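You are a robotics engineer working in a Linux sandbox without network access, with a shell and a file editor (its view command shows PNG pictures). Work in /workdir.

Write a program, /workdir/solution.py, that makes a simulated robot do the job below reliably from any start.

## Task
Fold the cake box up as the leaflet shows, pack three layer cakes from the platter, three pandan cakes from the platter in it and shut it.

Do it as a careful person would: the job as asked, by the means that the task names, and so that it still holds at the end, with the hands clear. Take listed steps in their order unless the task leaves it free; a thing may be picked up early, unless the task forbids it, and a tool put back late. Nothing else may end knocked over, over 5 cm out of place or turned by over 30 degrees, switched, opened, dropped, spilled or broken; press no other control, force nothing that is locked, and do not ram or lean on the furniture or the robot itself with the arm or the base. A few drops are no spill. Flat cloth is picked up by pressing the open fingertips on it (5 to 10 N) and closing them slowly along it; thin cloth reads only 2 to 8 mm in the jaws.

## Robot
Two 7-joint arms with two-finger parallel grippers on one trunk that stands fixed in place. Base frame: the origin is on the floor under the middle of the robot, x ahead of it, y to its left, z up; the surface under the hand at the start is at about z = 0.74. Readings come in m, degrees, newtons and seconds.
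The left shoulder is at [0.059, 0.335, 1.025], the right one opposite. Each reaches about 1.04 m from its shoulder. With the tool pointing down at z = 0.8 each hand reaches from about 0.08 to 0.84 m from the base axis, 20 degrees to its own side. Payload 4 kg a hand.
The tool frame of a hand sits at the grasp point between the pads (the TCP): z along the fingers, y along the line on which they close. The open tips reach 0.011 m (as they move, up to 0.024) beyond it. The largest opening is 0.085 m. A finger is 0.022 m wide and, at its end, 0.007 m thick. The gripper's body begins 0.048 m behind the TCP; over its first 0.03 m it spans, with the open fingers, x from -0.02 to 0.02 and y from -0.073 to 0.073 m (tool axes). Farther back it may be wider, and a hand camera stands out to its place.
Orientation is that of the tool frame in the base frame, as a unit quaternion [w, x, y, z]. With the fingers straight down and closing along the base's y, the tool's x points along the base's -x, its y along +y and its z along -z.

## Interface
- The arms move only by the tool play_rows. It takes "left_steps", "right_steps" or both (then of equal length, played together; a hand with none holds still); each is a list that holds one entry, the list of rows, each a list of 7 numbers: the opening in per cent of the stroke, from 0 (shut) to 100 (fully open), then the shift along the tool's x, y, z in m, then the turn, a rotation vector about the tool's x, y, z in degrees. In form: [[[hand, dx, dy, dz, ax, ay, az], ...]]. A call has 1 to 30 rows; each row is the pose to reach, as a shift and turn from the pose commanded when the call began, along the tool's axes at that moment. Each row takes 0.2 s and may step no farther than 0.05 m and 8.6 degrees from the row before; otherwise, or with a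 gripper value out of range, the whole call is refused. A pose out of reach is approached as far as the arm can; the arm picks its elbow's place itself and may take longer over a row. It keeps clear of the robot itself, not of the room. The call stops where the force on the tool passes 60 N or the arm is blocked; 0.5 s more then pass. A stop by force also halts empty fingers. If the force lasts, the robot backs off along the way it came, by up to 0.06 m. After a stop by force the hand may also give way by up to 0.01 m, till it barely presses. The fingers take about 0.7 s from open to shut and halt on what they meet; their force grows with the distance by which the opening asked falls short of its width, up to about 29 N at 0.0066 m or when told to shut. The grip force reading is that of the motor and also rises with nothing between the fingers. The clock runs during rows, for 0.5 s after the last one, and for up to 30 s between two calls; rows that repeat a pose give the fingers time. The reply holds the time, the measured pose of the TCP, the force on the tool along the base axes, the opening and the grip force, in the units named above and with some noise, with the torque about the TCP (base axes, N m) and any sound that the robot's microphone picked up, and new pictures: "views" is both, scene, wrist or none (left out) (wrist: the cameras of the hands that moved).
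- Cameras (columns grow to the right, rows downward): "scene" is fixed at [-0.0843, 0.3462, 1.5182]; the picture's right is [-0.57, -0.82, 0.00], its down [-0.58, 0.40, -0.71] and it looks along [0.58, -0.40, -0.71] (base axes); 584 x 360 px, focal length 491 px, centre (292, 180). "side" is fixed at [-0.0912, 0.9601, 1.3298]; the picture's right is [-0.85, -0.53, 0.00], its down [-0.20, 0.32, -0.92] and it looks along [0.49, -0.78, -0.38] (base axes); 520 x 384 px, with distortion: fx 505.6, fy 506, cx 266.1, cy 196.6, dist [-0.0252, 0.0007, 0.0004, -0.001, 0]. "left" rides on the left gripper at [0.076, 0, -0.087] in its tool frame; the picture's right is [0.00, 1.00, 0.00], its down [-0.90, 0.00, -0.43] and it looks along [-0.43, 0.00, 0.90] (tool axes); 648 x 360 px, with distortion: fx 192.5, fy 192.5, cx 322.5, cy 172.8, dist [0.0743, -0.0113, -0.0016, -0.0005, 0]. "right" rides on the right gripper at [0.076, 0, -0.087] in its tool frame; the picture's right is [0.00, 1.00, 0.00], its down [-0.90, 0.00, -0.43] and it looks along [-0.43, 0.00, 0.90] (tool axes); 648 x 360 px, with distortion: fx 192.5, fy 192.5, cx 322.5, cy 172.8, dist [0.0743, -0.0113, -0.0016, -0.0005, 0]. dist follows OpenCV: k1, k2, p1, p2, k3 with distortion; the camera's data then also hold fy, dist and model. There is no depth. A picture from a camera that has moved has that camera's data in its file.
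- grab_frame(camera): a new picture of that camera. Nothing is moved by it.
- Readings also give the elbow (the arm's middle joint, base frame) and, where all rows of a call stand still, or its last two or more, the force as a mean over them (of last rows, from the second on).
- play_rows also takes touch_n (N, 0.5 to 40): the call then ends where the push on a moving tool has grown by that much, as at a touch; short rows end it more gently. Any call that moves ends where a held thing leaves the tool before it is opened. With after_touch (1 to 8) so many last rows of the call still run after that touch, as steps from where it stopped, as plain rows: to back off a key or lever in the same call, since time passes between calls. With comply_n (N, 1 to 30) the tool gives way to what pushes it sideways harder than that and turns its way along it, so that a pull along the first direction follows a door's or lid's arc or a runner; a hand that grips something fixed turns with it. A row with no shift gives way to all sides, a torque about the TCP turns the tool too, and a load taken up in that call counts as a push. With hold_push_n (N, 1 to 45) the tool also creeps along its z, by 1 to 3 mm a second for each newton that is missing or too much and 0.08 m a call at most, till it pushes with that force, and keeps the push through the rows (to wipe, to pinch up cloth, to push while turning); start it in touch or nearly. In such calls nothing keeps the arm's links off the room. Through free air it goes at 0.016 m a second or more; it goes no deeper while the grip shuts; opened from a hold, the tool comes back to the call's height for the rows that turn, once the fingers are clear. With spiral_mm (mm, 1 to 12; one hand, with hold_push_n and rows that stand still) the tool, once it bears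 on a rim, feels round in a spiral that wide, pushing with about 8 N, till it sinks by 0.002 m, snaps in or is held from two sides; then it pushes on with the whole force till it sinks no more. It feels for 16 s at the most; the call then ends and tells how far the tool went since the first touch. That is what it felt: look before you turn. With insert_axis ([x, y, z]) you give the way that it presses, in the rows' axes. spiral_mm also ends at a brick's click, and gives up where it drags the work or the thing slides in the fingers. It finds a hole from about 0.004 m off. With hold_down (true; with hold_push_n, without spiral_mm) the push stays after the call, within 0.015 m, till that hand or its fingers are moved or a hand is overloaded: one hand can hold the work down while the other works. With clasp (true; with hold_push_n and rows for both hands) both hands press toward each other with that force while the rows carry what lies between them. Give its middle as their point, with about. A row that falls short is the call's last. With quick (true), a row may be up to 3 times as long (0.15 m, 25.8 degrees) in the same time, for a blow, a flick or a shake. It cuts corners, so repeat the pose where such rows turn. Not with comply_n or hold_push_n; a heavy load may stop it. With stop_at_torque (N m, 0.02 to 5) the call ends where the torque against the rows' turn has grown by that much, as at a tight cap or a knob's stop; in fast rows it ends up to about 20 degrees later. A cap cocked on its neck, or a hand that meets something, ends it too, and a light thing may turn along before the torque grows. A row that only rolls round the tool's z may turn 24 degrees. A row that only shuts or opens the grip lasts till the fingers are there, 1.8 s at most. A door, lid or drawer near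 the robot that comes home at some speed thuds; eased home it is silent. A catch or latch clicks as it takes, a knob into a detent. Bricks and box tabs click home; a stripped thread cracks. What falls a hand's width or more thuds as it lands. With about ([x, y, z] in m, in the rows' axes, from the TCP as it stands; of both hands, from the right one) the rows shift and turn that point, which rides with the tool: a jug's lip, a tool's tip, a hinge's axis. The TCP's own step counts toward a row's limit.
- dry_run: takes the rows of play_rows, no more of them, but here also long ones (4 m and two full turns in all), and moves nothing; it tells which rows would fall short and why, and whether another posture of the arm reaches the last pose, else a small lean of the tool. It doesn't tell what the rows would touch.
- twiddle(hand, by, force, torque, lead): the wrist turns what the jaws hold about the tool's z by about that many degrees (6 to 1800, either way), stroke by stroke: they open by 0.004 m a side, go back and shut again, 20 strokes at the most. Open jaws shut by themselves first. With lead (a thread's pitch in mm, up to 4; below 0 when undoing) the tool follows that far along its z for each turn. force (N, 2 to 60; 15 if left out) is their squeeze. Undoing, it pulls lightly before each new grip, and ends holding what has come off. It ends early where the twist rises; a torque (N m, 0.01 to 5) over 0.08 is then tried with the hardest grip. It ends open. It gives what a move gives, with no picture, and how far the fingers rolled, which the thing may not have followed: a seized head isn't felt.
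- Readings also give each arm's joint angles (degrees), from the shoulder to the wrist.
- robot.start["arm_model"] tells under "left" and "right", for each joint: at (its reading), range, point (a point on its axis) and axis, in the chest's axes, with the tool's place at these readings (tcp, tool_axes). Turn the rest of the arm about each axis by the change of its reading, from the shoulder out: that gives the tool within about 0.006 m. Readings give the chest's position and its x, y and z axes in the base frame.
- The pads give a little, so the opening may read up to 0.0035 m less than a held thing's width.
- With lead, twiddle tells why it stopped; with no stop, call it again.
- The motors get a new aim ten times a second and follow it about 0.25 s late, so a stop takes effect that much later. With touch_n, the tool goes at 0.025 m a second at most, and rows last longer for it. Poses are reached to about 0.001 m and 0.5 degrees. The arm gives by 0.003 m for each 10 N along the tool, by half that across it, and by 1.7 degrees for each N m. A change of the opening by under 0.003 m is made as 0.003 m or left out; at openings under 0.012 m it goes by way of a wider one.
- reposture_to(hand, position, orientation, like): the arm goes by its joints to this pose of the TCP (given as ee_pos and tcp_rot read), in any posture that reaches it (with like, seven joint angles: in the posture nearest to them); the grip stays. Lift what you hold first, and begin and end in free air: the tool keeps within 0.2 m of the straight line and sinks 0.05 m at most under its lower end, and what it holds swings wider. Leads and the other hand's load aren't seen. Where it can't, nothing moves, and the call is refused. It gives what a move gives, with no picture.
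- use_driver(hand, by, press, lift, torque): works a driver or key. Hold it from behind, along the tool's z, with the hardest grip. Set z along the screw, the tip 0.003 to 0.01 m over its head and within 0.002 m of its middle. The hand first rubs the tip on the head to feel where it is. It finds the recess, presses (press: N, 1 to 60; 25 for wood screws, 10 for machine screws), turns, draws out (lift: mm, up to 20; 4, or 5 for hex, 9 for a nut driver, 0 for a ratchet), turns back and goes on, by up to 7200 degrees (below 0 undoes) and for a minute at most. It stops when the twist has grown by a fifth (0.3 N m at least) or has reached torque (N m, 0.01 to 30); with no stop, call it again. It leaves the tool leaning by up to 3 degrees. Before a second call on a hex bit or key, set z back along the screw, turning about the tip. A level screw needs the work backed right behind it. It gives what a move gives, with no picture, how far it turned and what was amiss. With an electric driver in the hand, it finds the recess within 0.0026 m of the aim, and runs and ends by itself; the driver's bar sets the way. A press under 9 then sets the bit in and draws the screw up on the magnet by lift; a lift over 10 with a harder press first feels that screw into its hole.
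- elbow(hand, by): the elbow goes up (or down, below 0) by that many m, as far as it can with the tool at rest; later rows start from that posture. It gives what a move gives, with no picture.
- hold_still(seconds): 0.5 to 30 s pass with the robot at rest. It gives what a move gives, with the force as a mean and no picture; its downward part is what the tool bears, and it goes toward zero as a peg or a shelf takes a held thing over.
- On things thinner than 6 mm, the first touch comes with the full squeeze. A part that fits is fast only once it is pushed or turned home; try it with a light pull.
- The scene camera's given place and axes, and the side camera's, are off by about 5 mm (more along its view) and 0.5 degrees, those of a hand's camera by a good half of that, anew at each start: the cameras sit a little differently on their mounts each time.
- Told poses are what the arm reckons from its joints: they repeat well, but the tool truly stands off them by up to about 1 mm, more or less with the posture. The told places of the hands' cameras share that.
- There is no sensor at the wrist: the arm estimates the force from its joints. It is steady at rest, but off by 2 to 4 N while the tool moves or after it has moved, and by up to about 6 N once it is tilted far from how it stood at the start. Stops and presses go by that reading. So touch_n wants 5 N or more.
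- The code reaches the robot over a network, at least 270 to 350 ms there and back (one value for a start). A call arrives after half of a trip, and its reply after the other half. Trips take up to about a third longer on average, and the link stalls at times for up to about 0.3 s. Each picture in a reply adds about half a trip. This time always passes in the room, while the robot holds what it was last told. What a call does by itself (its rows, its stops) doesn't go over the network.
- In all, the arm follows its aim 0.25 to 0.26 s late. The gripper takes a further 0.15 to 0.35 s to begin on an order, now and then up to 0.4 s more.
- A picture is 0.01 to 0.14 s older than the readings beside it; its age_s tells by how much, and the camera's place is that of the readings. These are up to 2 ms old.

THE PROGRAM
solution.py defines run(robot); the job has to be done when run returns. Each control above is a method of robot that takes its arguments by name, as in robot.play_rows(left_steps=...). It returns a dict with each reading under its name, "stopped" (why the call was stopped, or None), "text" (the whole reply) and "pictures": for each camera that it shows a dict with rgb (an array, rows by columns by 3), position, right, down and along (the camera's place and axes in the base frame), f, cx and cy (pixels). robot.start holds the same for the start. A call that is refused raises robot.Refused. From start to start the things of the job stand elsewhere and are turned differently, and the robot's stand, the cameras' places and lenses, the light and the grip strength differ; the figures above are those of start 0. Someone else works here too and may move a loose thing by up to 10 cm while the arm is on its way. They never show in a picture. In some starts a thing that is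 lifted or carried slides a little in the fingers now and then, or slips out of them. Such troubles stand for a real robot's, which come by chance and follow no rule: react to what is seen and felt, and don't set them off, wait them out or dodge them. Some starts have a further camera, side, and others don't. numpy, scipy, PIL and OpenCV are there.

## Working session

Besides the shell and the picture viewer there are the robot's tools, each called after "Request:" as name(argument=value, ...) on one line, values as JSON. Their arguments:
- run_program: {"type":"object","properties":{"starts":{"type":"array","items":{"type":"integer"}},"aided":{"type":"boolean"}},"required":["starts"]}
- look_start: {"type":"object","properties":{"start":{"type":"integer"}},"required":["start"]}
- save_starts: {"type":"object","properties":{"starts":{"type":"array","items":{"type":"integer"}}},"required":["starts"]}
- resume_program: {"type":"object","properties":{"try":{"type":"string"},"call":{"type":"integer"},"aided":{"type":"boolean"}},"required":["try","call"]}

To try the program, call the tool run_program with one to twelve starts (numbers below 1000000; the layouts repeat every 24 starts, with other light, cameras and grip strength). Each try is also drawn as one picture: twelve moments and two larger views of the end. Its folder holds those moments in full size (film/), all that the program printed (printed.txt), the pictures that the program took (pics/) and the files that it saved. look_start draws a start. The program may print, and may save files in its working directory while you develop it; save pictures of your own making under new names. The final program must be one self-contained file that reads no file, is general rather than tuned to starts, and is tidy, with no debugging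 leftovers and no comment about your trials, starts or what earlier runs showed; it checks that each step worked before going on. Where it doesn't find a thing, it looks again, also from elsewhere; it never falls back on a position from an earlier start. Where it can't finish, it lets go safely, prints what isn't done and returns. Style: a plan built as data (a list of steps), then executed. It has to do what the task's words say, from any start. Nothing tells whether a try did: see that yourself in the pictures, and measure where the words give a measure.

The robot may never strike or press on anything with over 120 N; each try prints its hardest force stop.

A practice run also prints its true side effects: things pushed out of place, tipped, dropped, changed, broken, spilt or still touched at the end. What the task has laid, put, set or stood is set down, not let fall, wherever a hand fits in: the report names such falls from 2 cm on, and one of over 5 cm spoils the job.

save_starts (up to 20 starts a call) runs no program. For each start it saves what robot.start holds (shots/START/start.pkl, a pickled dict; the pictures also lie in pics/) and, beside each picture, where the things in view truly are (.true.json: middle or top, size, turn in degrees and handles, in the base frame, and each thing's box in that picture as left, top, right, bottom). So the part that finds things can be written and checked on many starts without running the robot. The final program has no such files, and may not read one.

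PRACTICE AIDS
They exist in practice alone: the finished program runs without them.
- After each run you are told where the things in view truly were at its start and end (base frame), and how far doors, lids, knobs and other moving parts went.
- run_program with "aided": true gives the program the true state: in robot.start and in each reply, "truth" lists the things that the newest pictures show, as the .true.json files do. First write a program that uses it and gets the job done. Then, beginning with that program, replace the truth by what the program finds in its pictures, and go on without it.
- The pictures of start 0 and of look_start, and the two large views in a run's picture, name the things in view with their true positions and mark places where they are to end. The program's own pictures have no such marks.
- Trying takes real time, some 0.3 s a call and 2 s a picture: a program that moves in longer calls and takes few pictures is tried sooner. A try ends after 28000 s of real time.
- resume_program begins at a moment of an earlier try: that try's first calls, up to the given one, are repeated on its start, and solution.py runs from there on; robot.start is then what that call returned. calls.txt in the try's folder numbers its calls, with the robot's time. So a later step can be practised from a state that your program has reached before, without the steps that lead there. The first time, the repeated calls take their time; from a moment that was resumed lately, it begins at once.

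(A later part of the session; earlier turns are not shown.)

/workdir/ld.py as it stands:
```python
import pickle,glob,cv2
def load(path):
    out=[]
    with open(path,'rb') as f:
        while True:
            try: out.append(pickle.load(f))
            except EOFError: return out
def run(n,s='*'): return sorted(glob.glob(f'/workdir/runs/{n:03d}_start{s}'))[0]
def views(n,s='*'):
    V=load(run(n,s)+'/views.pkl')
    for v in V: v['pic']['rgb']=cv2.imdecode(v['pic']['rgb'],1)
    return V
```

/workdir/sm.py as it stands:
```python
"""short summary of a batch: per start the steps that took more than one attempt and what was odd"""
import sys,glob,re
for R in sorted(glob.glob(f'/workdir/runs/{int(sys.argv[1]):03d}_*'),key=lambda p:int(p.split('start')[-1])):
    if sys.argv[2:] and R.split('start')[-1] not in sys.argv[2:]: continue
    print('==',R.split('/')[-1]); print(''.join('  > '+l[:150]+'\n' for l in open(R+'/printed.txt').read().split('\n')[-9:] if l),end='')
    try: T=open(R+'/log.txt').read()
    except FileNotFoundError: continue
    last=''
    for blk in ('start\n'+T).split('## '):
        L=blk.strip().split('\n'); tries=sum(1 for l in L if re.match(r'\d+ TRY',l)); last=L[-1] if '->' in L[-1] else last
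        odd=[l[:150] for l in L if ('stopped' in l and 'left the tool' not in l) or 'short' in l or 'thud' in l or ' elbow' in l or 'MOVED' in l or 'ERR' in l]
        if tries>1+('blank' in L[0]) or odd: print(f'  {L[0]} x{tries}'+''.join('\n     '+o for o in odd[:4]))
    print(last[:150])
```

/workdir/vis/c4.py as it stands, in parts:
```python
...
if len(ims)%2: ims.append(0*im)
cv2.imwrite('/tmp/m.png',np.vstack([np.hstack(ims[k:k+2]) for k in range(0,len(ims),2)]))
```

```bash
cd /workdir; cp -r src src_065; python3 sm.py 65
```

```text
== 065_start0
   -> True 0.436 0.004 178.9 RS=89 LS=90 RFE=93 LFE=92 RBE=91 LBE=91 FW=91 TOP=90 IW=179 BW=89 LID=91 RW=90 LW=91 FL=65 elb [ 0.19 -0.31  1.42]
== 065_start4
  pack pandan cake 1 x1
     423 MOVED pandan cake [0.462 0.2   0.755] tilt 0
     424 MOVED pandan cake [0.473 0.182 0.755] tilt 0
   -> True 0.435 0.008 179.5 RS=89 LS=90 RFE=92 LFE=93 RBE=90 LBE=89 FW=91 TOP=89 IW=179 BW=88 LID=96 RW=92 LW=93 FL=65 elb [ 0.19 -0.31  1.42]
== 065_start6
  >                    ~~~~~~~~~~~~~^^^^^^^^
  >   File "solution.py", line 689, in view
  >     return View(hand, self.robot.grab_frame(camera=hand)['pictures'][hand])
  >                       ~~~~~~~~~~~~~~~~~~~~~^^^^^^^^^^^^^
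  >   File "solution.py", line 1472, in call
  >     if t['name'].endswith(' cake') and fr.f_code.co_name in('pack_cake','grasp','set_down') and np.hypot(*(np.array(t['centre'])-r['left_ee_pos'])[:2]
  >                                                                                                                                  ~^^^^^^^^^^^^^^^
  > KeyError: 'left_ee_pos'
  pack layer cake 1 x2
     361 MOVED layer cake [0.502 0.063 0.758] tilt 90
   -> True 0.435 0.009 179.2 RS=90 LS=90 RFE=93 LFE=92 RBE=91 LBE=91 FW=91 TOP=89 IW=179 BW=36 RW=93 LW=89 FL=64 elb [ 0.2  -0.31  1.42]
== 065_start9
   -> True 0.431 -0.061 180.0 RS=88 LS=89 RFE=92 LFE=94 RBE=90 LBE=89 FW=92 TOP=90 IW=181 BW=88 LID=93 RW=91 LW=91 FL=66 elb [ 0.18 -0.33  1.43]
== 065_start10
   -> True 0.436 -0.034 179.8 RS=89 LS=89 RFE=93 LFE=93 RBE=90 LBE=89 FW=90 TOP=90 IW=180 BW=90 LID=91 RW=93 LW=92 FL=67 elb [ 0.18 -0.32  1.43]
== 065_start11
  pack pandan cake 2 x1
     446 MOVED pandan cake [0.607 0.077 0.755] tilt 0
   -> True 0.437 -0.121 179.2 RS=90 LS=90 RFE=93 LFE=96 RBE=90 LBE=90 FW=90 TOP=89 IW=179 BW=87 LID=96 RW=92 LW=90 FL=66 elb [ 0.17 -0.34  1.43]
== 065_start15
  > Not done: press the lid home
  swing the lid over and tuck its flap in x2
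  press the lid home x3
   -> False 0.435 0.016 176.5 RS=89 LS=90 RFE=92 LFE=93 RBE=90 LBE=88 FW=91 TOP=88 IW=178 BW=86 LID=88 RW=90 LW=94 FL=63 elb [ 0.18 -0.28  1.43]
== 065_start16
  swing the lid over and tuck its flap in x1
     503 look q0.38 shift 0 0.2  ERR 1.4 -6.2 0.3 
   -> True 0.437 0.003 178.7 RS=88 LS=90 RFE=92 LFE=93 RBE=91 LBE=89 FW=90 TOP=90 IW=180 BW=92 LID=90 RW=88 LW=89 FL=62 elb [ 0.19 -0.3   1.42]
== 065_start20
  pack layer cake 2 x1
     391 MOVED layer cake [0.408 0.195 0.755] tilt 0
     392 MOVED layer cake [0.401 0.184 0.755] tilt 0
   -> True 0.436 0.015 180.5 RS=88 LS=90 RFE=92 LFE=93 RBE=90 LBE=89 FW=91 TOP=89 IW=179 BW=89 LID=92 RW=92 LW=91 FL=64 elb [ 0.2  -0.32  1.42]
== 065_start21
   -> True 0.435 -0.206 179.2 RS=88 LS=89 RFE=92 LFE=93 RBE=91 LBE=90 FW=91 TOP=91 IW=180 BW=86 LID=97 RW=92 LW=93 FL=66 elb [ 0.17 -0.35  1.43]
== 065_start22
  swing the lid over and tuck its flap in x1
     501 look q0.34 shift 1 0.6  ERR -0.4 -7.5 -0.0 ERR lid 86 true 95 
   -> True 0.435 0.004 179.0 RS=88 LS=90 RFE=92 LFE=93 RBE=91 LBE=89 FW=90 TOP=90 IW=179 BW=96 LID=86 RW=92 LW=90 FL=62 elb [ 0.19 -0.31  1.42]
== 065_start23
   -> True 0.419 -0.107 183.8 RS=89 LS=89 RFE=93 LFE=93 RBE=91 LBE=91 FW=91 TOP=90 IW=179 BW=89 LID=92 RW=92 LW=92 FL=66 elb [ 0.17 -0.34  1.43]
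```

```bash
cd /workdir; grep -n -A40 '## pack layer cake 1' runs/065_start6/log.txt | cut -c1-220; echo; grep -A70 '## swing' runs/065_start15/log.txt | cut -c1-200
```

```text
296:## pack layer cake 1
297-348 TRY 0
298-349 pack_cake:1059  (-0 2 1 -0 t0)  cake[  -0.   -3. -107.] t0 w44.1 g0.0 
299-350 light_opening:1026  (-0 2 1 -0 t0)  
300-351 light_opening:1026  (-0 2 1 -0 t0)  
301-352 light_opening:1031  (-0 2 1 -0 t0)  
302-353 hover_over:1040  (-0 2 1 -0 t0)  
303-354 hover_over:1041  (-0 2 1 -0 t0)  
304-355 cake moved by 2.0 fit 0.90 room 28
305-356 pack_cake:1064  (-0 2 1 -0 t0)  cake[ -1.  -1. -52.] t0 w44.1 g0.1 
306-357 pack_cake:1065  (-0 2 1 -0 t0)  cake[ -0.  -1. -22.] t0 w44.1 g0.1 
307-358 pack_cake:1066  (-0 2 1 -0 t0)  cake[  1.  -1. -22.] t0 w28.8 g0.6 
308-359 pack_cake:1076  (-0 2 1 -0 t0)  cake[  1.  -1. -22.] t0 w28.5 g1.4 
309-361 MOVED layer cake [0.502 0.063 0.758] tilt 90
310-361 pack_cake:1076 BW=35 (-1 1 1 -0 t0)  w27.9 g0.1 
311-363 pack_cake:1081  (-1 1 1 -0 t0)  w27.9 g0.0 
312-365 set_down:1071  (-1 1 1 -0 t0)  w27.9 g0.0 
313-366 set_down:1072  (-1 1 1 -0 t0)  w34.8 g0.0 
314-367 set_down:1073  (-1 1 1 -0 t0)  w34.8 g0.1 
315-371 look q0.31 shift 0 0.1  l9,-212:1.01 l68,-248:0.99 p-27,-270:0.85 p32,-307:0.85 p-86,-234:0.73
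316-371 TRY 1
317-372 pack_cake:1053  (-1 2 1 -0 t0)  w85.2 g0.1 

## swing the lid over and tuck its flap in
483 TRY 0
484 approach:1267  (1 1 1 -1 t0)  
487 swing_lid:1121  (1 1 1 -1 t0)  
488 swing_lid:1123 LID=62 BW=90 (1 -1 1 -1 t0)  
489 swing_lid:1126 LID=64 (1 -1 1 -1 t0)  
490 tuck_lid:1138 LID=61 (1 -6 1 0 t0)  
491 tuck_lid:1140 FL=93 (1 -6 1 0 t0)  
492 tuck_lid:1142 FL=118 BW=89 LID=73 (1 -7 1 -1 t0) r-1,5,6 
493 tuck_lid:1143 FL=94 (1 -7 1 0 t0) r-1,-0,10 
494 tuck_lid:1144  (1 -9 1 0 t0)  stopped in row 2 (right hand): the held thing left the tool; the commanded pose is now the measured one
495 tuck_lid:1144 BW=90 (1 -9 1 0 t0) r1,5,25 
496 tuck_lid:1145 FL=123 BW=87 LID=88 RBE=89 (-2 5 9 0 t6) l-0,-31,6 r-0,21,23 
497 tuck_lid:1146 FL=121 (-2 8 1 0 t0) l1,-37,11 r-0,25,20 
498 tuck_lid:1147 FL=101 (-1 18 5 0 t3) r-1,4,-3 stopped in row 3 (right hand): the held thing left the tool; the commanded pose is now the measured one
499 tuck_lid:1147 FL=109 (-1 20 7 0 t4) l-0,-29,11 r-1,27,-8 
500 tuck_lid:1148 FL=116 (-1 15 17 0 t2) l-2,-23,1 r0,25,-2 
501 lift_hands:1242 FL=106 BW=85 LID=73 (-1 31 45 0 t19) l0,-8,1 r-2,8,-2 stopped in row 2 (right hand): the held thing left the tool; the commanded pose is now the measured one
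502 lift_hands:1242 FL=121 LID=64 BW=83 LBE=89 (0 30 25 0 t18) l0,-31,6 r-1,29,-9 
503 park:1248 LID=58 FL=69 LW=90 RW=89 BW=61 (2 6 1 -4 t0)  stopped in row 3 (left hand): the held thing left the tool; the commanded pose is now the measured one
504 park:1248 LID=53 (2 6 1 -4 t0)  
506 look q0.29 shift 6 3.3  
506 TRY 1
507 approach:1267  (1 1 1 -0 t0)  
510 swing_lid:1118 BW=52 (1 1 1 -0 t0)  
511 swing_lid:1119 BW=90 LID=59 (-1 -5 1 -0 t0) r-3,8,5 
512 tuck_lid:1138 BW=86 LID=66 LBE=90 (2 -9 1 -0 t0)  stopped in row 3 (right hand): the held thing left the tool; the commanded pose is now the measured one
513 tuck_lid:1138  (2 -10 1 -0 t0)  
514 tuck_lid:1140 FL=91 LID=68 BW=84 (2 -10 1 -0 t0)  
515 tuck_lid:1142 FL=117 BW=86 LID=77 (2 -10 1 -0 t0) l0,-5,1 r1,4,4 
516 tuck_lid:1143 FL=92 LID=82 (2 -10 1 -0 t0)  
517 tuck_lid:1144 BW=87 LID=87 (2 -10 1 -0 t0) r0,0,8 
518 tuck_lid:1145 FL=91 (2 -10 1 -0 t0) r0,1,8 
519 tuck_lid:1146 LID=88 IW=93 (2 -10 1 -0 t0) l4,-4,29 r-1,-0,6 
520 tuck_lid:1147  (2 -10 1 -0 t0) l4,-4,29 
521 tuck_lid:1148 LID=87 TOP=86 (2 -10 1 -0 t0)  stopped in row 3 (left hand): the held thing left the tool; the commanded pose is now the measured one
522 tuck_lid:1148  (2 -10 1 -0 t0)  
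526 look q0.36 shift 12 0.1  
   -> True 0.435 0.016 176.3 RS=89 LS=90 RFE=92 LFE=93 RBE=90 LBE=88 FW=91 TOP=88 IW=178 BW=86 LID=88 RW=90 LW=94 FL=63 elb [ 0.18 -0.28  1.43]
## press the lid home
526 TRY 0
527 approach:1267  (1 1 1 -0 t0)  
529 press_lid:1154 FL=90 LID=88 (1 1 1 -0 t0) l4,-5,33 
530 press_lid:1155 FL=91 LID=87 (1 1 1 -0 t0)  stopped in row 3 (left hand): the held thing left the tool; the commanded pose is now the measured one
531 press_lid:1155  (1 1 1 -0 t0)  
535 look q0.36 shift 0 0.0  
535 TRY 1
536 approach:1267  (1 1 1 -0 t0)  
538 press_lid:1154 FL=90 IW=94 LID=88 (1 1 1 -0 t0) l4,-1,33 
539 press_lid:1155 TOP=85 FL=91 LID=87 (1 1 1 -0 t0)  stopped in row 3 (left hand): the held thing left the tool; the commanded pose is now the measured one
540 press_lid:1155  (1 1 1 -0 t0)  
544 look q0.36 shift 0 0.0  
544 TRY 2
545 approach:1267  (1 1 1 -0 t0)  
547 press_lid:1154 FL=90 LID=88 (1 1 1 -0 t0) l6,-3,35 
548 press_lid:1155 FL=91 LID=87 (1 1 1 -0 t0)  stopped in row 3 (left hand): the held thing left the tool; the commanded pose is now the measured one
549 press_lid:1155  (1 1 1 -0 t0)  
553 look q0.36 shift 0 0.2  
   -> False 0.435 0.016 176.5 RS=89 LS=90 RFE=92 LFE=93 RBE=90 LBE=88 FW=91 TOP=88 IW=178 BW=86 LID=88 RW=90 LW=94 FL=63 elb [ 0.18 -0.28  1.43]
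```

```bash
cd /workdir; for s in 0 9 10 11 16 20 22 23 4 21; do echo "== $s"; grep -A20 '## swing' runs/065_start$s/log.txt | grep -E 'swing_lid:112[36]|tuck_lid:11(38|40|42|43|44|45|46)' | sed 's/stopped in row.*/LEFT/; s/^[0-9]* //; s/tuck_lid:11/t/; s/swing_lid:11/s/' | tr '\n' '|' ; echo; done; for s in 0 6 9 10 11 15 16 20 22 23 4 21; do echo -n "$s: "; grep -E 'pack_cake:1076|set_down:1071' runs/065_start$s/log.txt | sed -E 's/.*(cake\[[^]]*\]).*(w[0-9.]+ g[0-9.]+).*/\2/' | awk 'NR%3==2' | tr '\n' ' '; echo; done
```

```text
== 0
s23 LID=65 BW=90 (1 0 1 0 t0)  |s26  (1 -1 1 0 t0)  |t38 LID=63 (2 -6 1 0 t0)  |t40 FL=93 LID=64 (1 -6 1 0 t0) l-3,-4,-2 |t42 FL=115 BW=87 LID=78 (1 -6 1 0 t0) l-2,-6,0 r0,5,5 |t43 FL=93 LID=83 (2 -7 1 0 t0)  LEFT|t43  (2 -7 1 0 t0)  |t44 LID=92 FL=87 LBE=90 RBE=90 (2 -7 1 0 t0)  |t45  (2 -7 1 0 t0)  |t46 LID=95 FL=85 (2 -7 1 0 t0)  |
== 9
s23 LID=65 BW=90 (-1 -0 1 0 t0)  |s26  (-1 -0 1 0 t0)  |t38 LID=63 (-1 -6 1 0 t0)  |t40 FL=92 BW=89 LID=65 (-1 -6 1 0 t0)  |t42 FL=115 BW=86 LID=79 (-1 -7 1 0 t0) l0,-6,-0 r2,8,5 |t43 BW=89 FL=95 LID=82 (-1 -7 1 0 t0) r1,3,5 |t44 LID=93 FL=87 (-1 -8 1 0 t0) r3,1,3 |t45  (-1 -8 1 0 t0) r4,2,3 |t46 LID=94 FL=86 (-1 -8 1 0 t0)  |
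== 10
s23 LID=64 BW=90 (0 -1 1 1 t0)  |s26  (0 -1 1 1 t0)  |t38 LID=62 (0 -7 1 1 t0)  |t40 FL=93 (0 -7 1 1 t0)  |t42 FL=117 BW=89 LID=75 (0 -7 1 1 t0) r-0,3,4 |t43 BW=90 FL=97 LID=80 (0 -7 1 1 t0)  LEFT|t43  (0 -7 1 1 t0)  |t44 FL=90 LID=90 (0 -7 1 1 t0)  |t45 BW=89 (0 -7 1 1 t0)  |t46 LID=93 FL=87 (0 -7 1 1 t0)  |
== 11
s23 LID=64 BW=90 (0 0 1 0 t0) r-2,-0,6 |s26  (0 -1 1 0 t0) r-3,-0,5 |t38 LID=62 (0 -6 1 0 t0) r-1,2,6 |t40 FL=92 (0 -6 1 0 t0) r-1,3,6 |t42 FL=117 BW=89 LID=74 (0 -7 1 0 t0) r-2,7,13 |t43 FL=95 LID=80 (0 -8 1 0 t0) r-2,-0,9 LEFT|t43 LID=82 (0 -8 1 0 t0) r-2,-1,10 |t44 FL=88 LID=91 (0 -8 1 0 t0) r-1,0,9 |t45  (0 -8 1 0 t0) r-2,0,8 |t46 LID=95 FL=85 LBE=90 (0 -8 1 0 t0) r-1,1,6 |
== 16
s23 LID=65 BW=90 (1 1 1 0 t0) r1,0,4 |s26 LID=66 (1 -0 1 0 t0)  |t38 LID=63 (1 -5 1 0 t0)  |t40 FL=90 (1 -5 1 0 t0)  |t42 FL=116 BW=88 LID=76 (1 -5 1 0 t0) l-1,-5,1 r3,7,8 |t43 BW=89 FL=95 LID=81 (1 -6 1 0 t0) r2,2,6 |t44 FL=89 LID=91 (1 -6 1 0 t0) r2,1,5 |t45 LID=92 FL=88 (1 -6 1 0 t0) r2,1,4 |t46 BW=88 FL=86 LID=94 (1 -6 1 0 t0)  |
== 20
s23 LID=64 BW=90 (-0 0 1 0 t0)  |s26  (-0 -2 1 0 t0)  |t38 LID=61 (-0 -7 1 0 t0)  |t40 FL=97 (-0 -7 1 0 t0)  |t42 FL=118 BW=88 LID=74 (-0 -8 1 0 t0) r-2,7,5 |t43 FL=96 BW=90 LID=77 (-0 -8 1 0 t0) r-2,4,2 LEFT|t43 FL=95 LID=80 (-0 -8 1 0 t0) r-1,4,6 |t44 BW=88 FL=89 LID=91 (-0 -8 1 0 t0)  |t45  (-0 -8 1 0 t0)  |t46 LID=94 FL=86 (-0 -8 1 0 t0)  |
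== 22
s23 LID=64 BW=90 (-0 -1 1 -1 t0)  |s26  (-0 -1 1 -1 t0)  |t38 LID=62 (-0 -6 1 -1 t0)  |t40 FL=93 (-0 -6 1 -1 t0)  |t42 FL=117 BW=89 LID=74 (-0 -6 1 -1 t0)  |t43 FL=97 LID=77 (-0 -6 1 -1 t0)  LEFT|t43 FL=95 LID=81 (1 -7 1 -1 t0)  |t44 BW=88 FL=88 LID=91 (1 -7 1 -1 t0)  |t45  (1 -7 1 -1 t0)  |t46 LID=95 FL=85 LBE=90 RBE=90 (1 -7 1 -1 t0)  |
== 23
s23 LID=63 BW=90 (1 -1 1 -0 t0) r-2,-1,4 |s26  (1 -1 1 -0 t0)  |t38 LID=61 (2 -6 1 -0 t0)  |t40 FL=93 (2 -6 1 -0 t0)  |t42 FL=118 LID=73 (2 -7 1 -0 t0) l-2,-4,-1 r1,4,9 |t43 FL=97 LID=78 (2 -7 1 -0 t0) r1,-0,7 |t44 FL=91 LID=88 (2 -7 1 -0 t0) r-1,-1,5 LEFT|t44  (2 -7 1 -0 t0) r1,-1,5 |t45 BW=89 (2 -7 1 -0 t0) r0,-1,5 |t46 LID=94 FL=86 (2 -7 1 -0 t0)  |
== 4
s23 LID=63 BW=90 (-0 0 1 -0 t0)  |s26 LID=64 (-0 -1 1 -0 t0)  |t38 FL=77 LID=57 (-1 -8 1 1 t0) l-2,-6,-1 r2,3,4 |t40 FL=99 (-1 -8 1 1 t0) l-1,-5,-2 r1,3,4 |t42 FL=118 BW=88 LID=75 (-1 -8 1 -0 t0) r-1,2,7 |t43 FL=93 LID=82 (-1 -8 1 -0 t0)  |t44 FL=89 LID=91 RBE=89 LBE=89 (-1 -8 1 -0 t0)  |t45  (-1 -8 1 -0 t0)  |t46 LID=95 FL=85 (-1 -8 1 -0 t0)  |
== 21
s23 LID=65 BW=90 (-0 0 1 0 t0) r3,-1,4 |s26  (-0 -1 1 0 t0)  |t38 LID=63 (-1 -6 1 0 t0)  |t40 FL=93 (-1 -6 1 0 t0)  |t42 FL=116 BW=86 LID=78 (-0 -7 1 0 t0) l0,-5,2 r-0,6,8 |t43 FL=96 BW=89 LID=80 (-0 -8 1 0 t0)  LEFT|t43 LID=82 (-0 -8 1 0 t0)  |t44 FL=89 LID=91 (-0 -8 1 0 t0)  |t45 BW=88 (-0 -8 1 0 t0)  |t46 LID=95 FL=85 (-0 -8 1 0 t0)  |
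0: w28.7 g1.5 w28.7 g0.6 w29.3 g1.2 w38.3 g0.8 w38.3 g0.9 w38.3 g1.1 
6: 361 pack_cake:1076 BW=35 (-1 1 1 -0 t0)  w27.9 g0.1  
9: w28.7 g0.5 w28.3 g1.3 w29.0 g0.9 w38.8 g0.8 w38.1 g1.0 w38.5 g1.4 
10: w29.3 g1.2 w28.8 g0.8 w29.3 g1.5 w38.4 g0.5 w38.4 g1.0 w38.4 g0.7 
11: w28.1 g1.1 w28.5 g1.2 w28.1 g1.2 w37.8 g0.8 w37.8 g1.1 w37.8 g0.8 
15: w29.6 g1.2 w29.1 g0.5 w28.8 g1.1 w38.0 g1.0 w38.4 g0.4 w38.8 g0.7 
16: w29.2 g0.9 w29.2 g0.7 w28.8 g1.3 w28.8 g1.4 w37.6 g0.6 w38.4 g1.2 w38.0 g1.2 
20: w29.1 g1.0 w29.1 g1.6 w29.1 g1.1 w28.8 g1.3 w38.1 g0.5 w38.7 g0.2 w38.1 g0.6 
22: w29.1 g0.5 w29.1 g1.2 w30.1 g1.2 w38.4 g0.2 w38.1 g0.8 w38.1 g0.7 
23: w28.5 g1.0 w28.5 g0.8 w28.8 g1.0 w38.4 g0.8 w38.4 g1.2 w38.1 g1.8 
4: w30.0 g0.7 w29.1 g1.1 w28.8 g1.0 w38.1 g1.8 w38.4 g1.1 w38.1 g0.7 
21: w28.8 g0.3 w28.3 g1.4 w28.8 g1.0 w38.0 g1.0 w38.0 g1.7 w38.4 g0.9 
```

```bash
cd /workdir; ls runs/065_start6 runs/065_start6/film; sed -n '355,366p' runs/065_start6/calls.txt | cut -c1-200; python3 - <<'E'
from ld import *
import numpy as np
L=dict(load('runs/065_start6/log.pkl'))
for n in (357,358,359,361): print(n,L[n]['text'][:900].replace('\n',' | '),'\n')
V=views(65,6); ims=[v['pic']['rgb'][...,::-1] for v in V if v['n']>=355 and v['cam']=='left'][:6]; print([v['n'] for v in V if v['n']>=355])
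ims+= [0*ims[0]]*(6-len(ims))
cv2.imwrite('/tmp/m.png',np.vstack([np.hstack(ims[k:k+2]) for k in (0,2,4)]))
E
```

```text
runs/065_start6:
calls.txt
film
film.png
log.pkl
log.txt
pics
printed.txt
solution.py
states.pkl
views.pkl

runs/065_start6/film:
00_0s.png
01_41s.png
02_80s.png
03_105s.png
04_152s.png
05_192s.png
06_272s.png
07_335s.png
08_473s.png
09_588s.png
10_768s.png
11_814s.png
355 786.7 s grab_frame
356 788.1 s play_rows
357 790.2 s play_rows
358 791.8 s play_rows
359 794.3 s play_rows
360 794.6 s grab_frame
361 797.3 s play_rows
362 797.7 s grab_frame
363 800.4 s play_rows
364 800.7 s grab_frame
365 803.2 s play_rows
366 804.6 s play_rows
357 clock: 790.2 | left_ee_pos: [0.4874, 0.1826, 0.7768] | left_tcp_rot: [0.0, -0.522, 0.853, 0.002] | left_wrist_force: [1.9, -0.6, -1.5] | left_ft_torque: [0.26, 0.06, 0.14] | left_width: 0.0441 | left_gripper_force: 0.1 | left_joint angles: [4.7, 43.1, -21.7, 104.0, 24.6, 37.8, 76.2] | left_elbow: [0.3449, 0.312, 1.3341] | right_ee_pos: [0.4576, -0.1775, 0.9985] | right_tcp_rot: [0.003, 1.0, -0.004, -0.001] | right_wrist_force: [-2.2, -0.9, -0.2] | right_ft_torque: [0.23, -0.41, -0.02] | right_width: 0.0 | right_gripper_force: 16.6 | right_joint angles: [10.1, 19.5, -15.0, 92.5, 5.6, 68.9, -26.7] | right_elbow: [0.1979, -0.3109, 1.4219] | left joints allow a turn about the tool's z of: [130.0, -330.0] | chest position: [-0.0001, 0.0001, 1.0249] | chest axes: [[1.0, 0.0, 0.0], [0.0, 1.0, 0.0], [0.0, 0.0, 1.0]] 

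358 clock: 791.8 | left_ee_pos: [0.4874, 0.183, 0.7773] | left_tcp_rot: [0.0, -0.522, 0.853, 0.002] | left_wrist_force: [1.9, -0.5, -0.9] | left_mean force: [1.87, -0.59, -1.16] | left_ft_torque: [0.23, 0.04, 0.13] | left_width: 0.0288 | left_gripper_force: 0.6 | left_joint angles: [4.6, 43.0, -21.7, 104.0, 24.5, 37.9, 76.3] | left_elbow: [0.3449, 0.3129, 1.3342] | right_ee_pos: [0.4576, -0.1776, 0.9985] | right_tcp_rot: [0.003, 1.0, -0.004, -0.001] | right_wrist_force: [-2.2, -1.0, -0.3] | right_mean force: [-2.16, -0.93, -0.22] | right_ft_torque: [0.25, -0.41, -0.01] | right_width: 0.0 | right_gripper_force: 17.0 | right_joint angles: [10.1, 19.5, -14.9, 92.5, 5.6, 68.9, -26.7] | right_elbow: [0.1979, -0.3109, 1.4219] | left joints allow a turn about the tool's z of: [130.0, -330.0] | chest position: [-0.0001, 0.0001, 1.0249] | chest axes: [[1.0, 0.0, 0.0], [0.0, 1.0, 0.0], [0.0, 0.0, 1.0]] 

359 clock: 794.3 | left_ee_pos: [0.4875, 0.1828, 0.838] | left_tcp_rot: [0.0, -0.522, 0.853, 0.002] | left_wrist_force: [-0.3, 0.6, -2.2] | left_ft_torque: [0.08, -0.13, -0.05] | left_width: 0.0285 | left_gripper_force: 1.4 | left_joint angles: [2.1, 37.0, -25.5, 101.3, 21.1, 46.7, 79.2] | left_elbow: [0.311, 0.3268, 1.3629] | right_ee_pos: [0.4576, -0.1775, 0.9985] | right_tcp_rot: [0.003, 1.0, -0.004, -0.001] | right_wrist_force: [-2.1, -1.0, -0.3] | right_ft_torque: [0.25, -0.39, -0.01] | right_width: 0.0 | right_gripper_force: 16.9 | right_joint angles: [10.1, 19.5, -14.9, 92.5, 5.6, 68.9, -26.7] | right_elbow: [0.1979, -0.3109, 1.4219] | left joints allow a turn about the tool's z of: [130.0, -330.0] | chest position: [-0.0001, 0.0001, 1.0249] | chest axes: [[1.0, 0.0, 0.0], [0.0, 1.0, 0.0], [0.0, 0.0, 1.0]] 

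361 clock: 797.3 | left_ee_pos: [0.487, 0.007, 0.8372] | left_tcp_rot: [-0.003, 0.008, 1.0, 0.002] | left_wrist_force: [0.1, 0.6, -0.5] | left_ft_torque: [0.04, -0.34, 0.11] | left_width: 0.0279 | left_gripper_force: 0.1 | left_joint angles: [15.2, 49.8, -40.4, 82.9, 34.6, 60.5, 118.0] | left_elbow: [0.3691, 0.253, 1.2998] | right_ee_pos: [0.4576, -0.1775, 0.9985] | right_tcp_rot: [0.003, 1.0, -0.004, -0.001] | right_wrist_force: [-2.1, -1.2, -0.1] | right_ft_torque: [0.26, -0.37, -0.02] | right_width: 0.0 | right_gripper_force: 17.0 | right_joint angles: [10.1, 19.5, -14.9, 92.5, 5.6, 68.9, -26.7] | right_elbow: [0.1979, -0.3109, 1.4219] | left joints allow a turn about the tool's z of: [70.0, -360.0] | chest position: [-0.0001, 0.0001, 1.0249] | chest axes: [[1.0, 0.0, 0.0], [0.0, 1.0, 0.0], [0.0, 0.0, 1.0]] 

[355, 360, 362, 364, 370, 371]
```

View /tmp/m.png

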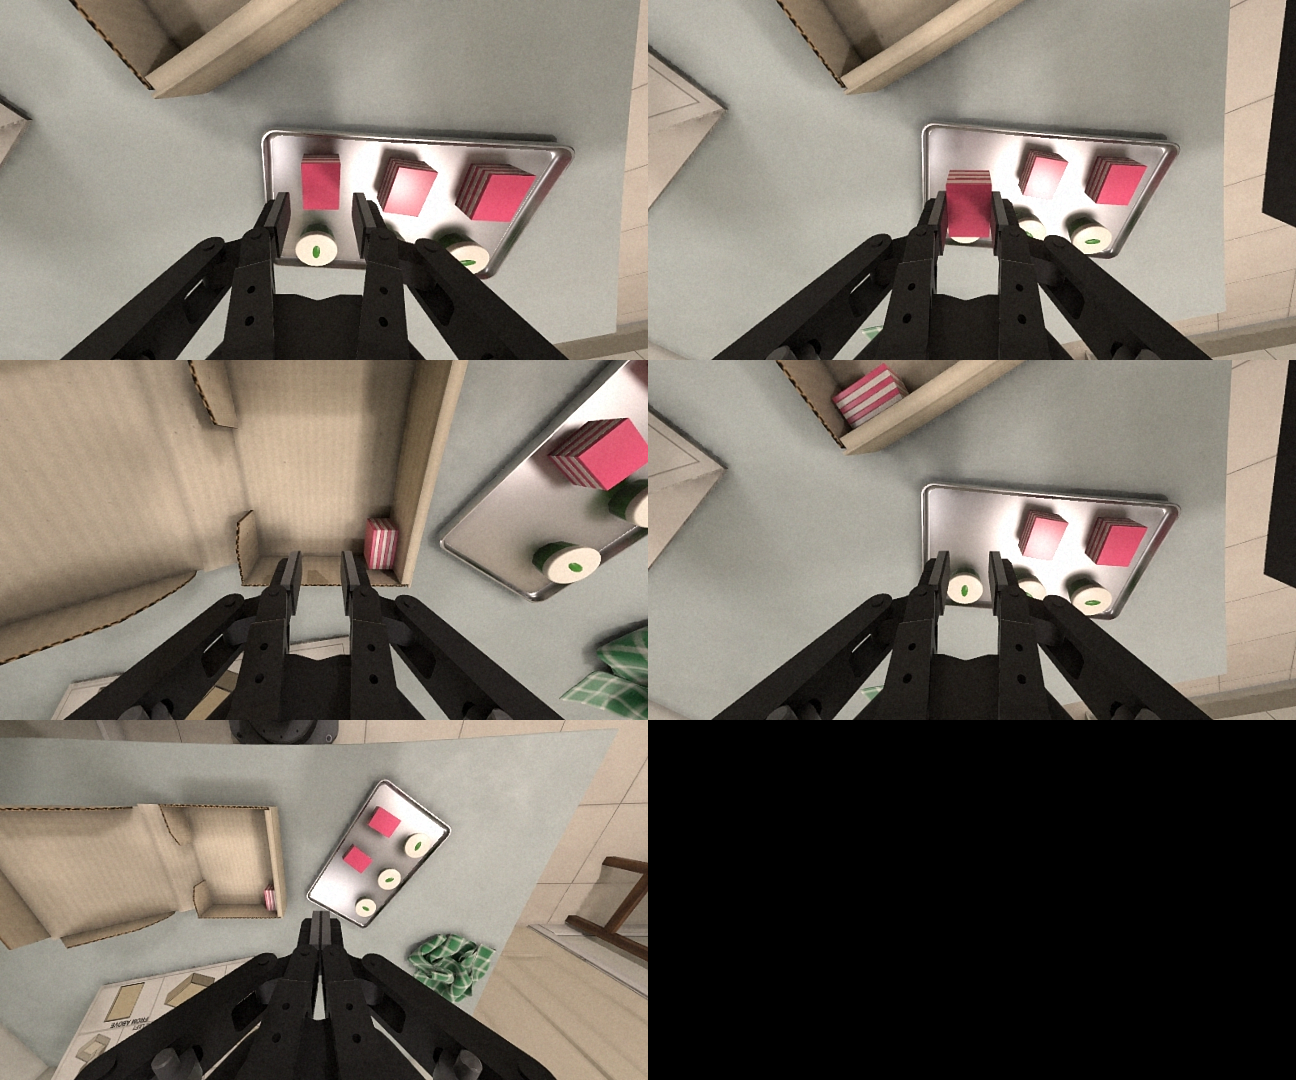

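```bash
cd /workdir; ls -d runs/06[0-4]* runs/05[89]*; for d in runs/063* runs/064*; do echo "== $d"; head -c 1500 $d/printed.txt; done | head -90; tail -50 $(ls -d runs/064* | head -1)/solution.py | cut -c1-220
```

```text
runs/058_start1
runs/058_start21
runs/059_start1
runs/059_start21
runs/059_start3
runs/059_start4
runs/060_start1
runs/060_start3
runs/061_start1
runs/061_start21
runs/061_start3
runs/061_start4
runs/062_start1
runs/062_start4
runs/063_start1
runs/063_start12
runs/063_start21
runs/063_start4
runs/064_start1
runs/064_start12
runs/064_start21
runs/064_start4
runs/064_start7
== runs/063_start1
== runs/063_start12
== runs/063_start21
== runs/063_start4
== runs/064_start1
== runs/064_start12
== runs/064_start21
== runs/064_start4
== runs/064_start7
            else:
                cam=k['camera']; p=dict(r['pictures'][cam]); p['rgb']=cv2.imencode('.png',p['rgb'])[1]
                pickle.dump(dict(n=s.n,cam=cam,pic=p,step=getattr(s,'step',''),who=fr.f_code.co_name,truth=r.get('truth'),all=dict(s.T),aim=dict((h,tuple(a)) for h,a in s.job.arms.aim.items())),open('views.pkl','ab'))
                if ch: s.say(s.n,'  ',ch)
            return r
        return call
_run=run; _carry=carry_out; _Job=Job; SPY=None
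class Job(_Job):
    def __init__(s,robot): _Job.__init__(s,robot); SPY.job=s
def carry_out(step,job):
    if step not in PLAN and step.done(job): return True
    SPY.step=step.name; SPY.say('##',step.name)
    def act(job,attempt,f=step.act): SPY.say(SPY.n,'TRY',attempt); return f(job,attempt)
    ok=_carry(step._replace(act=act),job); SPY.say('   ->',ok,'%.3f %.3f %.1f'%(job.box.x,job.box.y,job.box.yaw%360),' '.join(f'{SHORT[n]}={v:.0f}' for n,v in job.angles.items() if abs(v)>2),'elb',np.round(job.arms.reply
def run(robot):
    global SPY,PLAN
    SPY=Spy(robot); names=[s.name for s in PLAN]
    PLAN=PLAN[names.index(FROM) if FROM else 0:names.index(UPTO)+1 if UPTO else None]
    try: _run(SPY)
    except Trouble as e: print('TROUBLE',e)
MODEL0={'left': {'at': [-5.81, 19.54, -24.33, 84.35, 8.13, 77.94, 160.97], 'range': [[-175.0, 175.0], [-126.0, 126.0], [-175.0, 175.0], [2.0, 145.0], [-175.0, 175.0], [-117.0, 117.0], [-175.0, 175.0]], 'point': [[0.06, 0
FROM=''; UPTO=''
import json
def run(robot):
    global SPY
    SPY=Spy(robot); job=Job(SPY); job.eyes.survey(job); job.look(); arms=job.arms; out=[]
    def play(*rows): 
        r=robot.play_rows(left_steps=[[[w/0.85,0,0,z/1000,0,0,0] for w,z in rows]]); return r
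    C=[(0,0.0,16),(0.7,0.0,16),(0.7,0.1,16),(0,0.05,5.5),(0.7,0.05,5),(1.2,0.05,16)]; n=0
    for kind in('layer','pandan'):
        for cake in [c for c in job.cakes if c.kind==kind]:
            width=CAKE_SIZE[kind][1]
            at=grip_place(cake,job.obstacles(cake))
            arms.travel(left=cake_grip(at,100,width+14)); P=cake_grip(at,13,width-3)._replace(width=width+14)
            arms.go(step=20,left=P); t=0
            for k in range(18):
                n+=1; light,d,gap=C[n%6]; a0={'layer':27.6,'pandan':37}[kind]+light; W=a0+gap
                r=play((W,0),(W,-15),(W,-30),(W,-30),(a0,-30)); r0=r['left_width']*1000
                a=next((a for a in r0+np.arange(0.8,0,-0.15) if play((W,0),(a,0))['left_width']*1000<r0+0.5),r0)-d
                r=play((W,0),(W,15),(W,30),(W,30)); t=r['clock']
                r=play((a,0)); rec=[kind,n%6]+[round(v,2) for v in (a,r0,r['left_width']*1000,r['left_gripper_force'],r['clock']-t,bool(r['stopped']))]
                bad=r['stopped'] or r['left_gripper_force']>6 or rec[6]>2.0 or abs(rec[4]-a)>2
                if not bad:
                    r=play((a,-3),(a,-6)); z=[t['centre'][2] for t in r['truth'] if t['name'].endswith(' cake') and np.hypot(*(np.array(t['centre'])-r['left_ee_pos'])[:2])<0.02]
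                    rec+=[round((z[0]-0.755)*1000) if z else -99,r['left_gripper_force']]
                    play((a,3),(a,6))
                out.append(rec)
                if bad: robot.hold_still(seconds=0.5); break
            play((width+14,0)); arms.go(left=cake_grip(at,100,width+14))
    json.dump(out,open('g.json','w'))
```

```bash
cd /workdir; python3 - <<'E'
import json,glob,numpy as np,collections
np.set_printoptions(precision=2,suppress=True,linewidth=200)
for r in ('062','063','064'):
    G=collections.defaultdict(list)
    for f in glob.glob(f'runs/{r}*/g.json'):
        for x in json.load(open(f)): G[x[0],x[1]].append(x[2:])
    for k in sorted(G):
        L=G[k]; A=np.array([x[:5] for x in L],float)
        print(r,k,len(L),'ask',A[:,0].mean().round(1),'w',np.percentile(A[:,2],[0,50,100]),'g',np.percentile(A[:,3],[0,10,50,90,100]),'lift',collections.Counter(x[6] if len(x)>6 else None for x in L).most_common(4))
E
grep -h 'pack_cake' runs/057_start{1,3,13}/log.txt | grep 'cake\[' | sed -E 's/.*(cake\[[^]]*\]).*(w[0-9.]+ g[0-9.]+).*/\1 \2/' | grep -v 'w[45]' | head -40 | paste - - - -; sed -n '/^def pack_cake/,/^def backing/p' src_056/c_steps.py | head -60; grep -n "LEAST_GRIP" src_056/*.py runs/057_start1/solution.py | head -5
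```

```text
cake[  0.   0. -23.] w23.2 g3.2	cake[ -0.   1. -23.] w23.2 g2.8	cake[ -0.  -0. -22.] w25.5 g5.9	cake[ -1.   0. -22.] w25.5 g5.1
cake[ -0.   0. -23.] w25.5 g6.4	cake[  1.   0. -27.] w25.5 g5.9	cake[ -0.  -0. -22.] w36.0 g3.4	cake[  0.   0. -22.] w36.0 g2.5
cake[ -1.  -0. -21.] w36.5 g2.3	cake[ -0.  -0. -21.] w36.5 g2.1	cake[ -0.   1. -22.] w35.7 g1.8	cake[  0.   1. -21.] w35.7 g1.3
cake[ -2.   1. -21.] w26.0 g4.0	cake[  2.   1. -21.] w26.0 g3.5	cake[  2.   0. -21.] w26.0 g3.4	cake[  0.   0. -22.] w26.0 g3.3
cake[  0.   0. -22.] w26.0 g4.0	cake[  1.   0. -22.] w26.0 g3.6	cake[  0.   0. -22.] w26.0 g3.9	cake[  0.   0. -22.] w26.0 g3.2
cake[ -0.   1. -22.] w26.0 g3.4	cake[  0.   1. -22.] w35.9 g2.7	cake[  1.  -0. -22.] w35.9 g2.5	cake[  0.   0. -22.] w35.9 g2.4
cake[  0.  -1. -22.] w35.9 g2.0	cake[ -0.   0. -22.] w35.9 g2.3	cake[  0.  -0. -22.] w35.9 g2.0	cake[ -1.   1. -23.] w26.9 g2.6
cake[  1.  -0. -24.] w26.9 g3.0	cake[  0.   1. -23.] w25.9 g4.6	cake[  1.   0. -23.] w25.9 g4.2	cake[ -0.   0. -23.] w26.9 g2.8
cake[  0.   0. -23.] w26.9 g2.7	cake[  0.   0. -22.] w35.8 g2.6	cake[ -0.   1. -23.] w35.8 g2.8	cake[ -1.  -0. -23.] w36.8 g1.3
cake[  1.  -1. -23.] w36.8 g1.9	cake[  0.  -0. -33.] w37.1 g0.1	cake[ -1.   0. -83.] w37.1 g0.1	cake[ -0.  -0. -82.] w37.1 g0.0
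def pack_cake(seat, job, attempt):
    """Take a cake with a light grip and set it down at its seat in the box."""
    arms, width = job.arms, CAKE_SIZE[seat.kind][1]
    cake = job.loose_cake(seat.kind)
    for _ in range(4):
        at = grip_place(cake, job.obstacles(cake))
        arms.travel(left=cake_grip(at, 100, width + 14))
        arms.go(left=cake_grip(at, 62 if job.in_box(cake) else 45, width + 14))
        before, cake = cake, job.cake_near(cake)
        if cake.at.off(before.at)[0] < 8:
            break
    at, z, grip = grip_place(cake, job.obstacles(cake)), cake.foot + 9, width - 4 - attempt / 2
    arms.go(left=cake_grip(at, 62 if job.in_box(cake) else 45, width + 14))
    arms.go(feel=True, left=cake_grip(at, z, width + 14))
    arms.go(left=[cake_grip(at, z, grip)] * 3)
    arms.go(step=20, left=cake_grip(at, CARRYING_HEIGHT, grip))
    job.check_grip()
    goal = Frame(*job.box.point((seat.x, seat.y, 0))[:2], job.box.yaw + seat.turn)
    arms.go(step=35, left=cake_grip(goal, CARRYING_HEIGHT, grip))
    job.check_grip()
    job.check_box(['left'])
    arms.go(step=15, left=cake_grip(goal, 12.5, grip))
    arms.go(left=[cake_grip(goal, 12.5, width + 5)] * 3)
    arms.go(step=20, left=cake_grip(goal, CARRYING_HEIGHT, width + 5))


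def shut_lid(job, attempt):
    """One hand swings the lid over, the other backs the tray and then tucks the flap in."""
    arms = job.arms

    def backing(box, y, z, lean=40):
        return box.pose((0, y, z), (0, -lean), (0, 1), 60, (11, 0))

    def swinging(box, wall, lid, along, lean, back=0):
        (y, z), normal = lid_point(wall, lid, along)
        return box.poke((0, y + back, z), (0, *-normal), (0, lean), (-1, 0), (0, *(-1.5 * normal)))

    def pressing(slope, lean, width=60, down=2, forward=0):
        return box.pose((0, 21, 52 + 55.5 * np.tan(np.radians(slope))), (0, lean), (-1, 0), width, (0, -width / 2),
                        (0, -forward, -down))

    def tucking(slope, flap, down=26, force=6, out=0):
        point, normal = lid_point(88, 92 - slope, 142.7, flap, down)
        return box.pose((0, *(point + normal * out)), (0, -10), (0, 1), 60, (11, 0), (0, *(-normal * force)))
    box = job.approach(lambda box: dict(left=backing(box, -100, 90), right=raised(swinging(box, 30, 0, 134, 25, 45), 110)))
    arms.go(step=25, left=[backing(box, -100, 42), backing(box, -79, 42)],
            right=[swinging(box, 30, 0, 134, 25, 45), swinging(box, 30, 0, 134, 28, 10)])
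    arms.go(step=12, right=[swinging(box, *a) for a in ((36, 0, 134, 30), (50, 4, 133, 30), (65, 9, 131, 28), (80, 12, 126, 25),
                                                        (89, 16, 118, 22), (90, 30, 104, 20), (90, 42, 90, 20),
                                                        (90, 54, 76, 20), (90, 65, 62, 20))])
    arms.go(right=[pressing(25, 20, w) for w in (0, 13, 26, 38, 50, 60, 60)])
    arms.go(step=20, right=pressing(25, 35), left=[backing(box, -100, 50), backing(box, -100, 95, 25), tucking(25, 75, 26, 0, 15)])
    arms.go(step=5, left=tucking(25, 75, 26, 0))
    course = ((24, 85, 26), (22, 95, 26), (20, 104, 26), (16, 103, 26), (13, 100, 24))
    arms.go(step=4, left=[tucking(*a) for a in course], right=[pressing(a[0], 35, down=3, forward=4) for a in course])
    arms.go(step=5, left=backing(box, -90, 62, 10), right=pressing(8, 35, down=4))
    arms.go(step=4, right=[pressing(1, 35, down=6 + 4 * attempt)] * 2)
    arms.go(step=15, right=pressing(12, 35, down=0))
runs/057_start1/solution.py:346:FIRM_GRIP, LEAST_GRIP = 1.4, 0.55
runs/057_start1/solution.py:831:        if self.arms.grip('left') < LEAST_GRIP:
runs/057_start1/solution.py:833:        return self.arms.grip('left') >= LEAST_GRIPTraceback (most recent call last):
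  File "<stdin>", line 7, in <module>
TypeError: '<' not supported between instances of 'str' and 'int'
```

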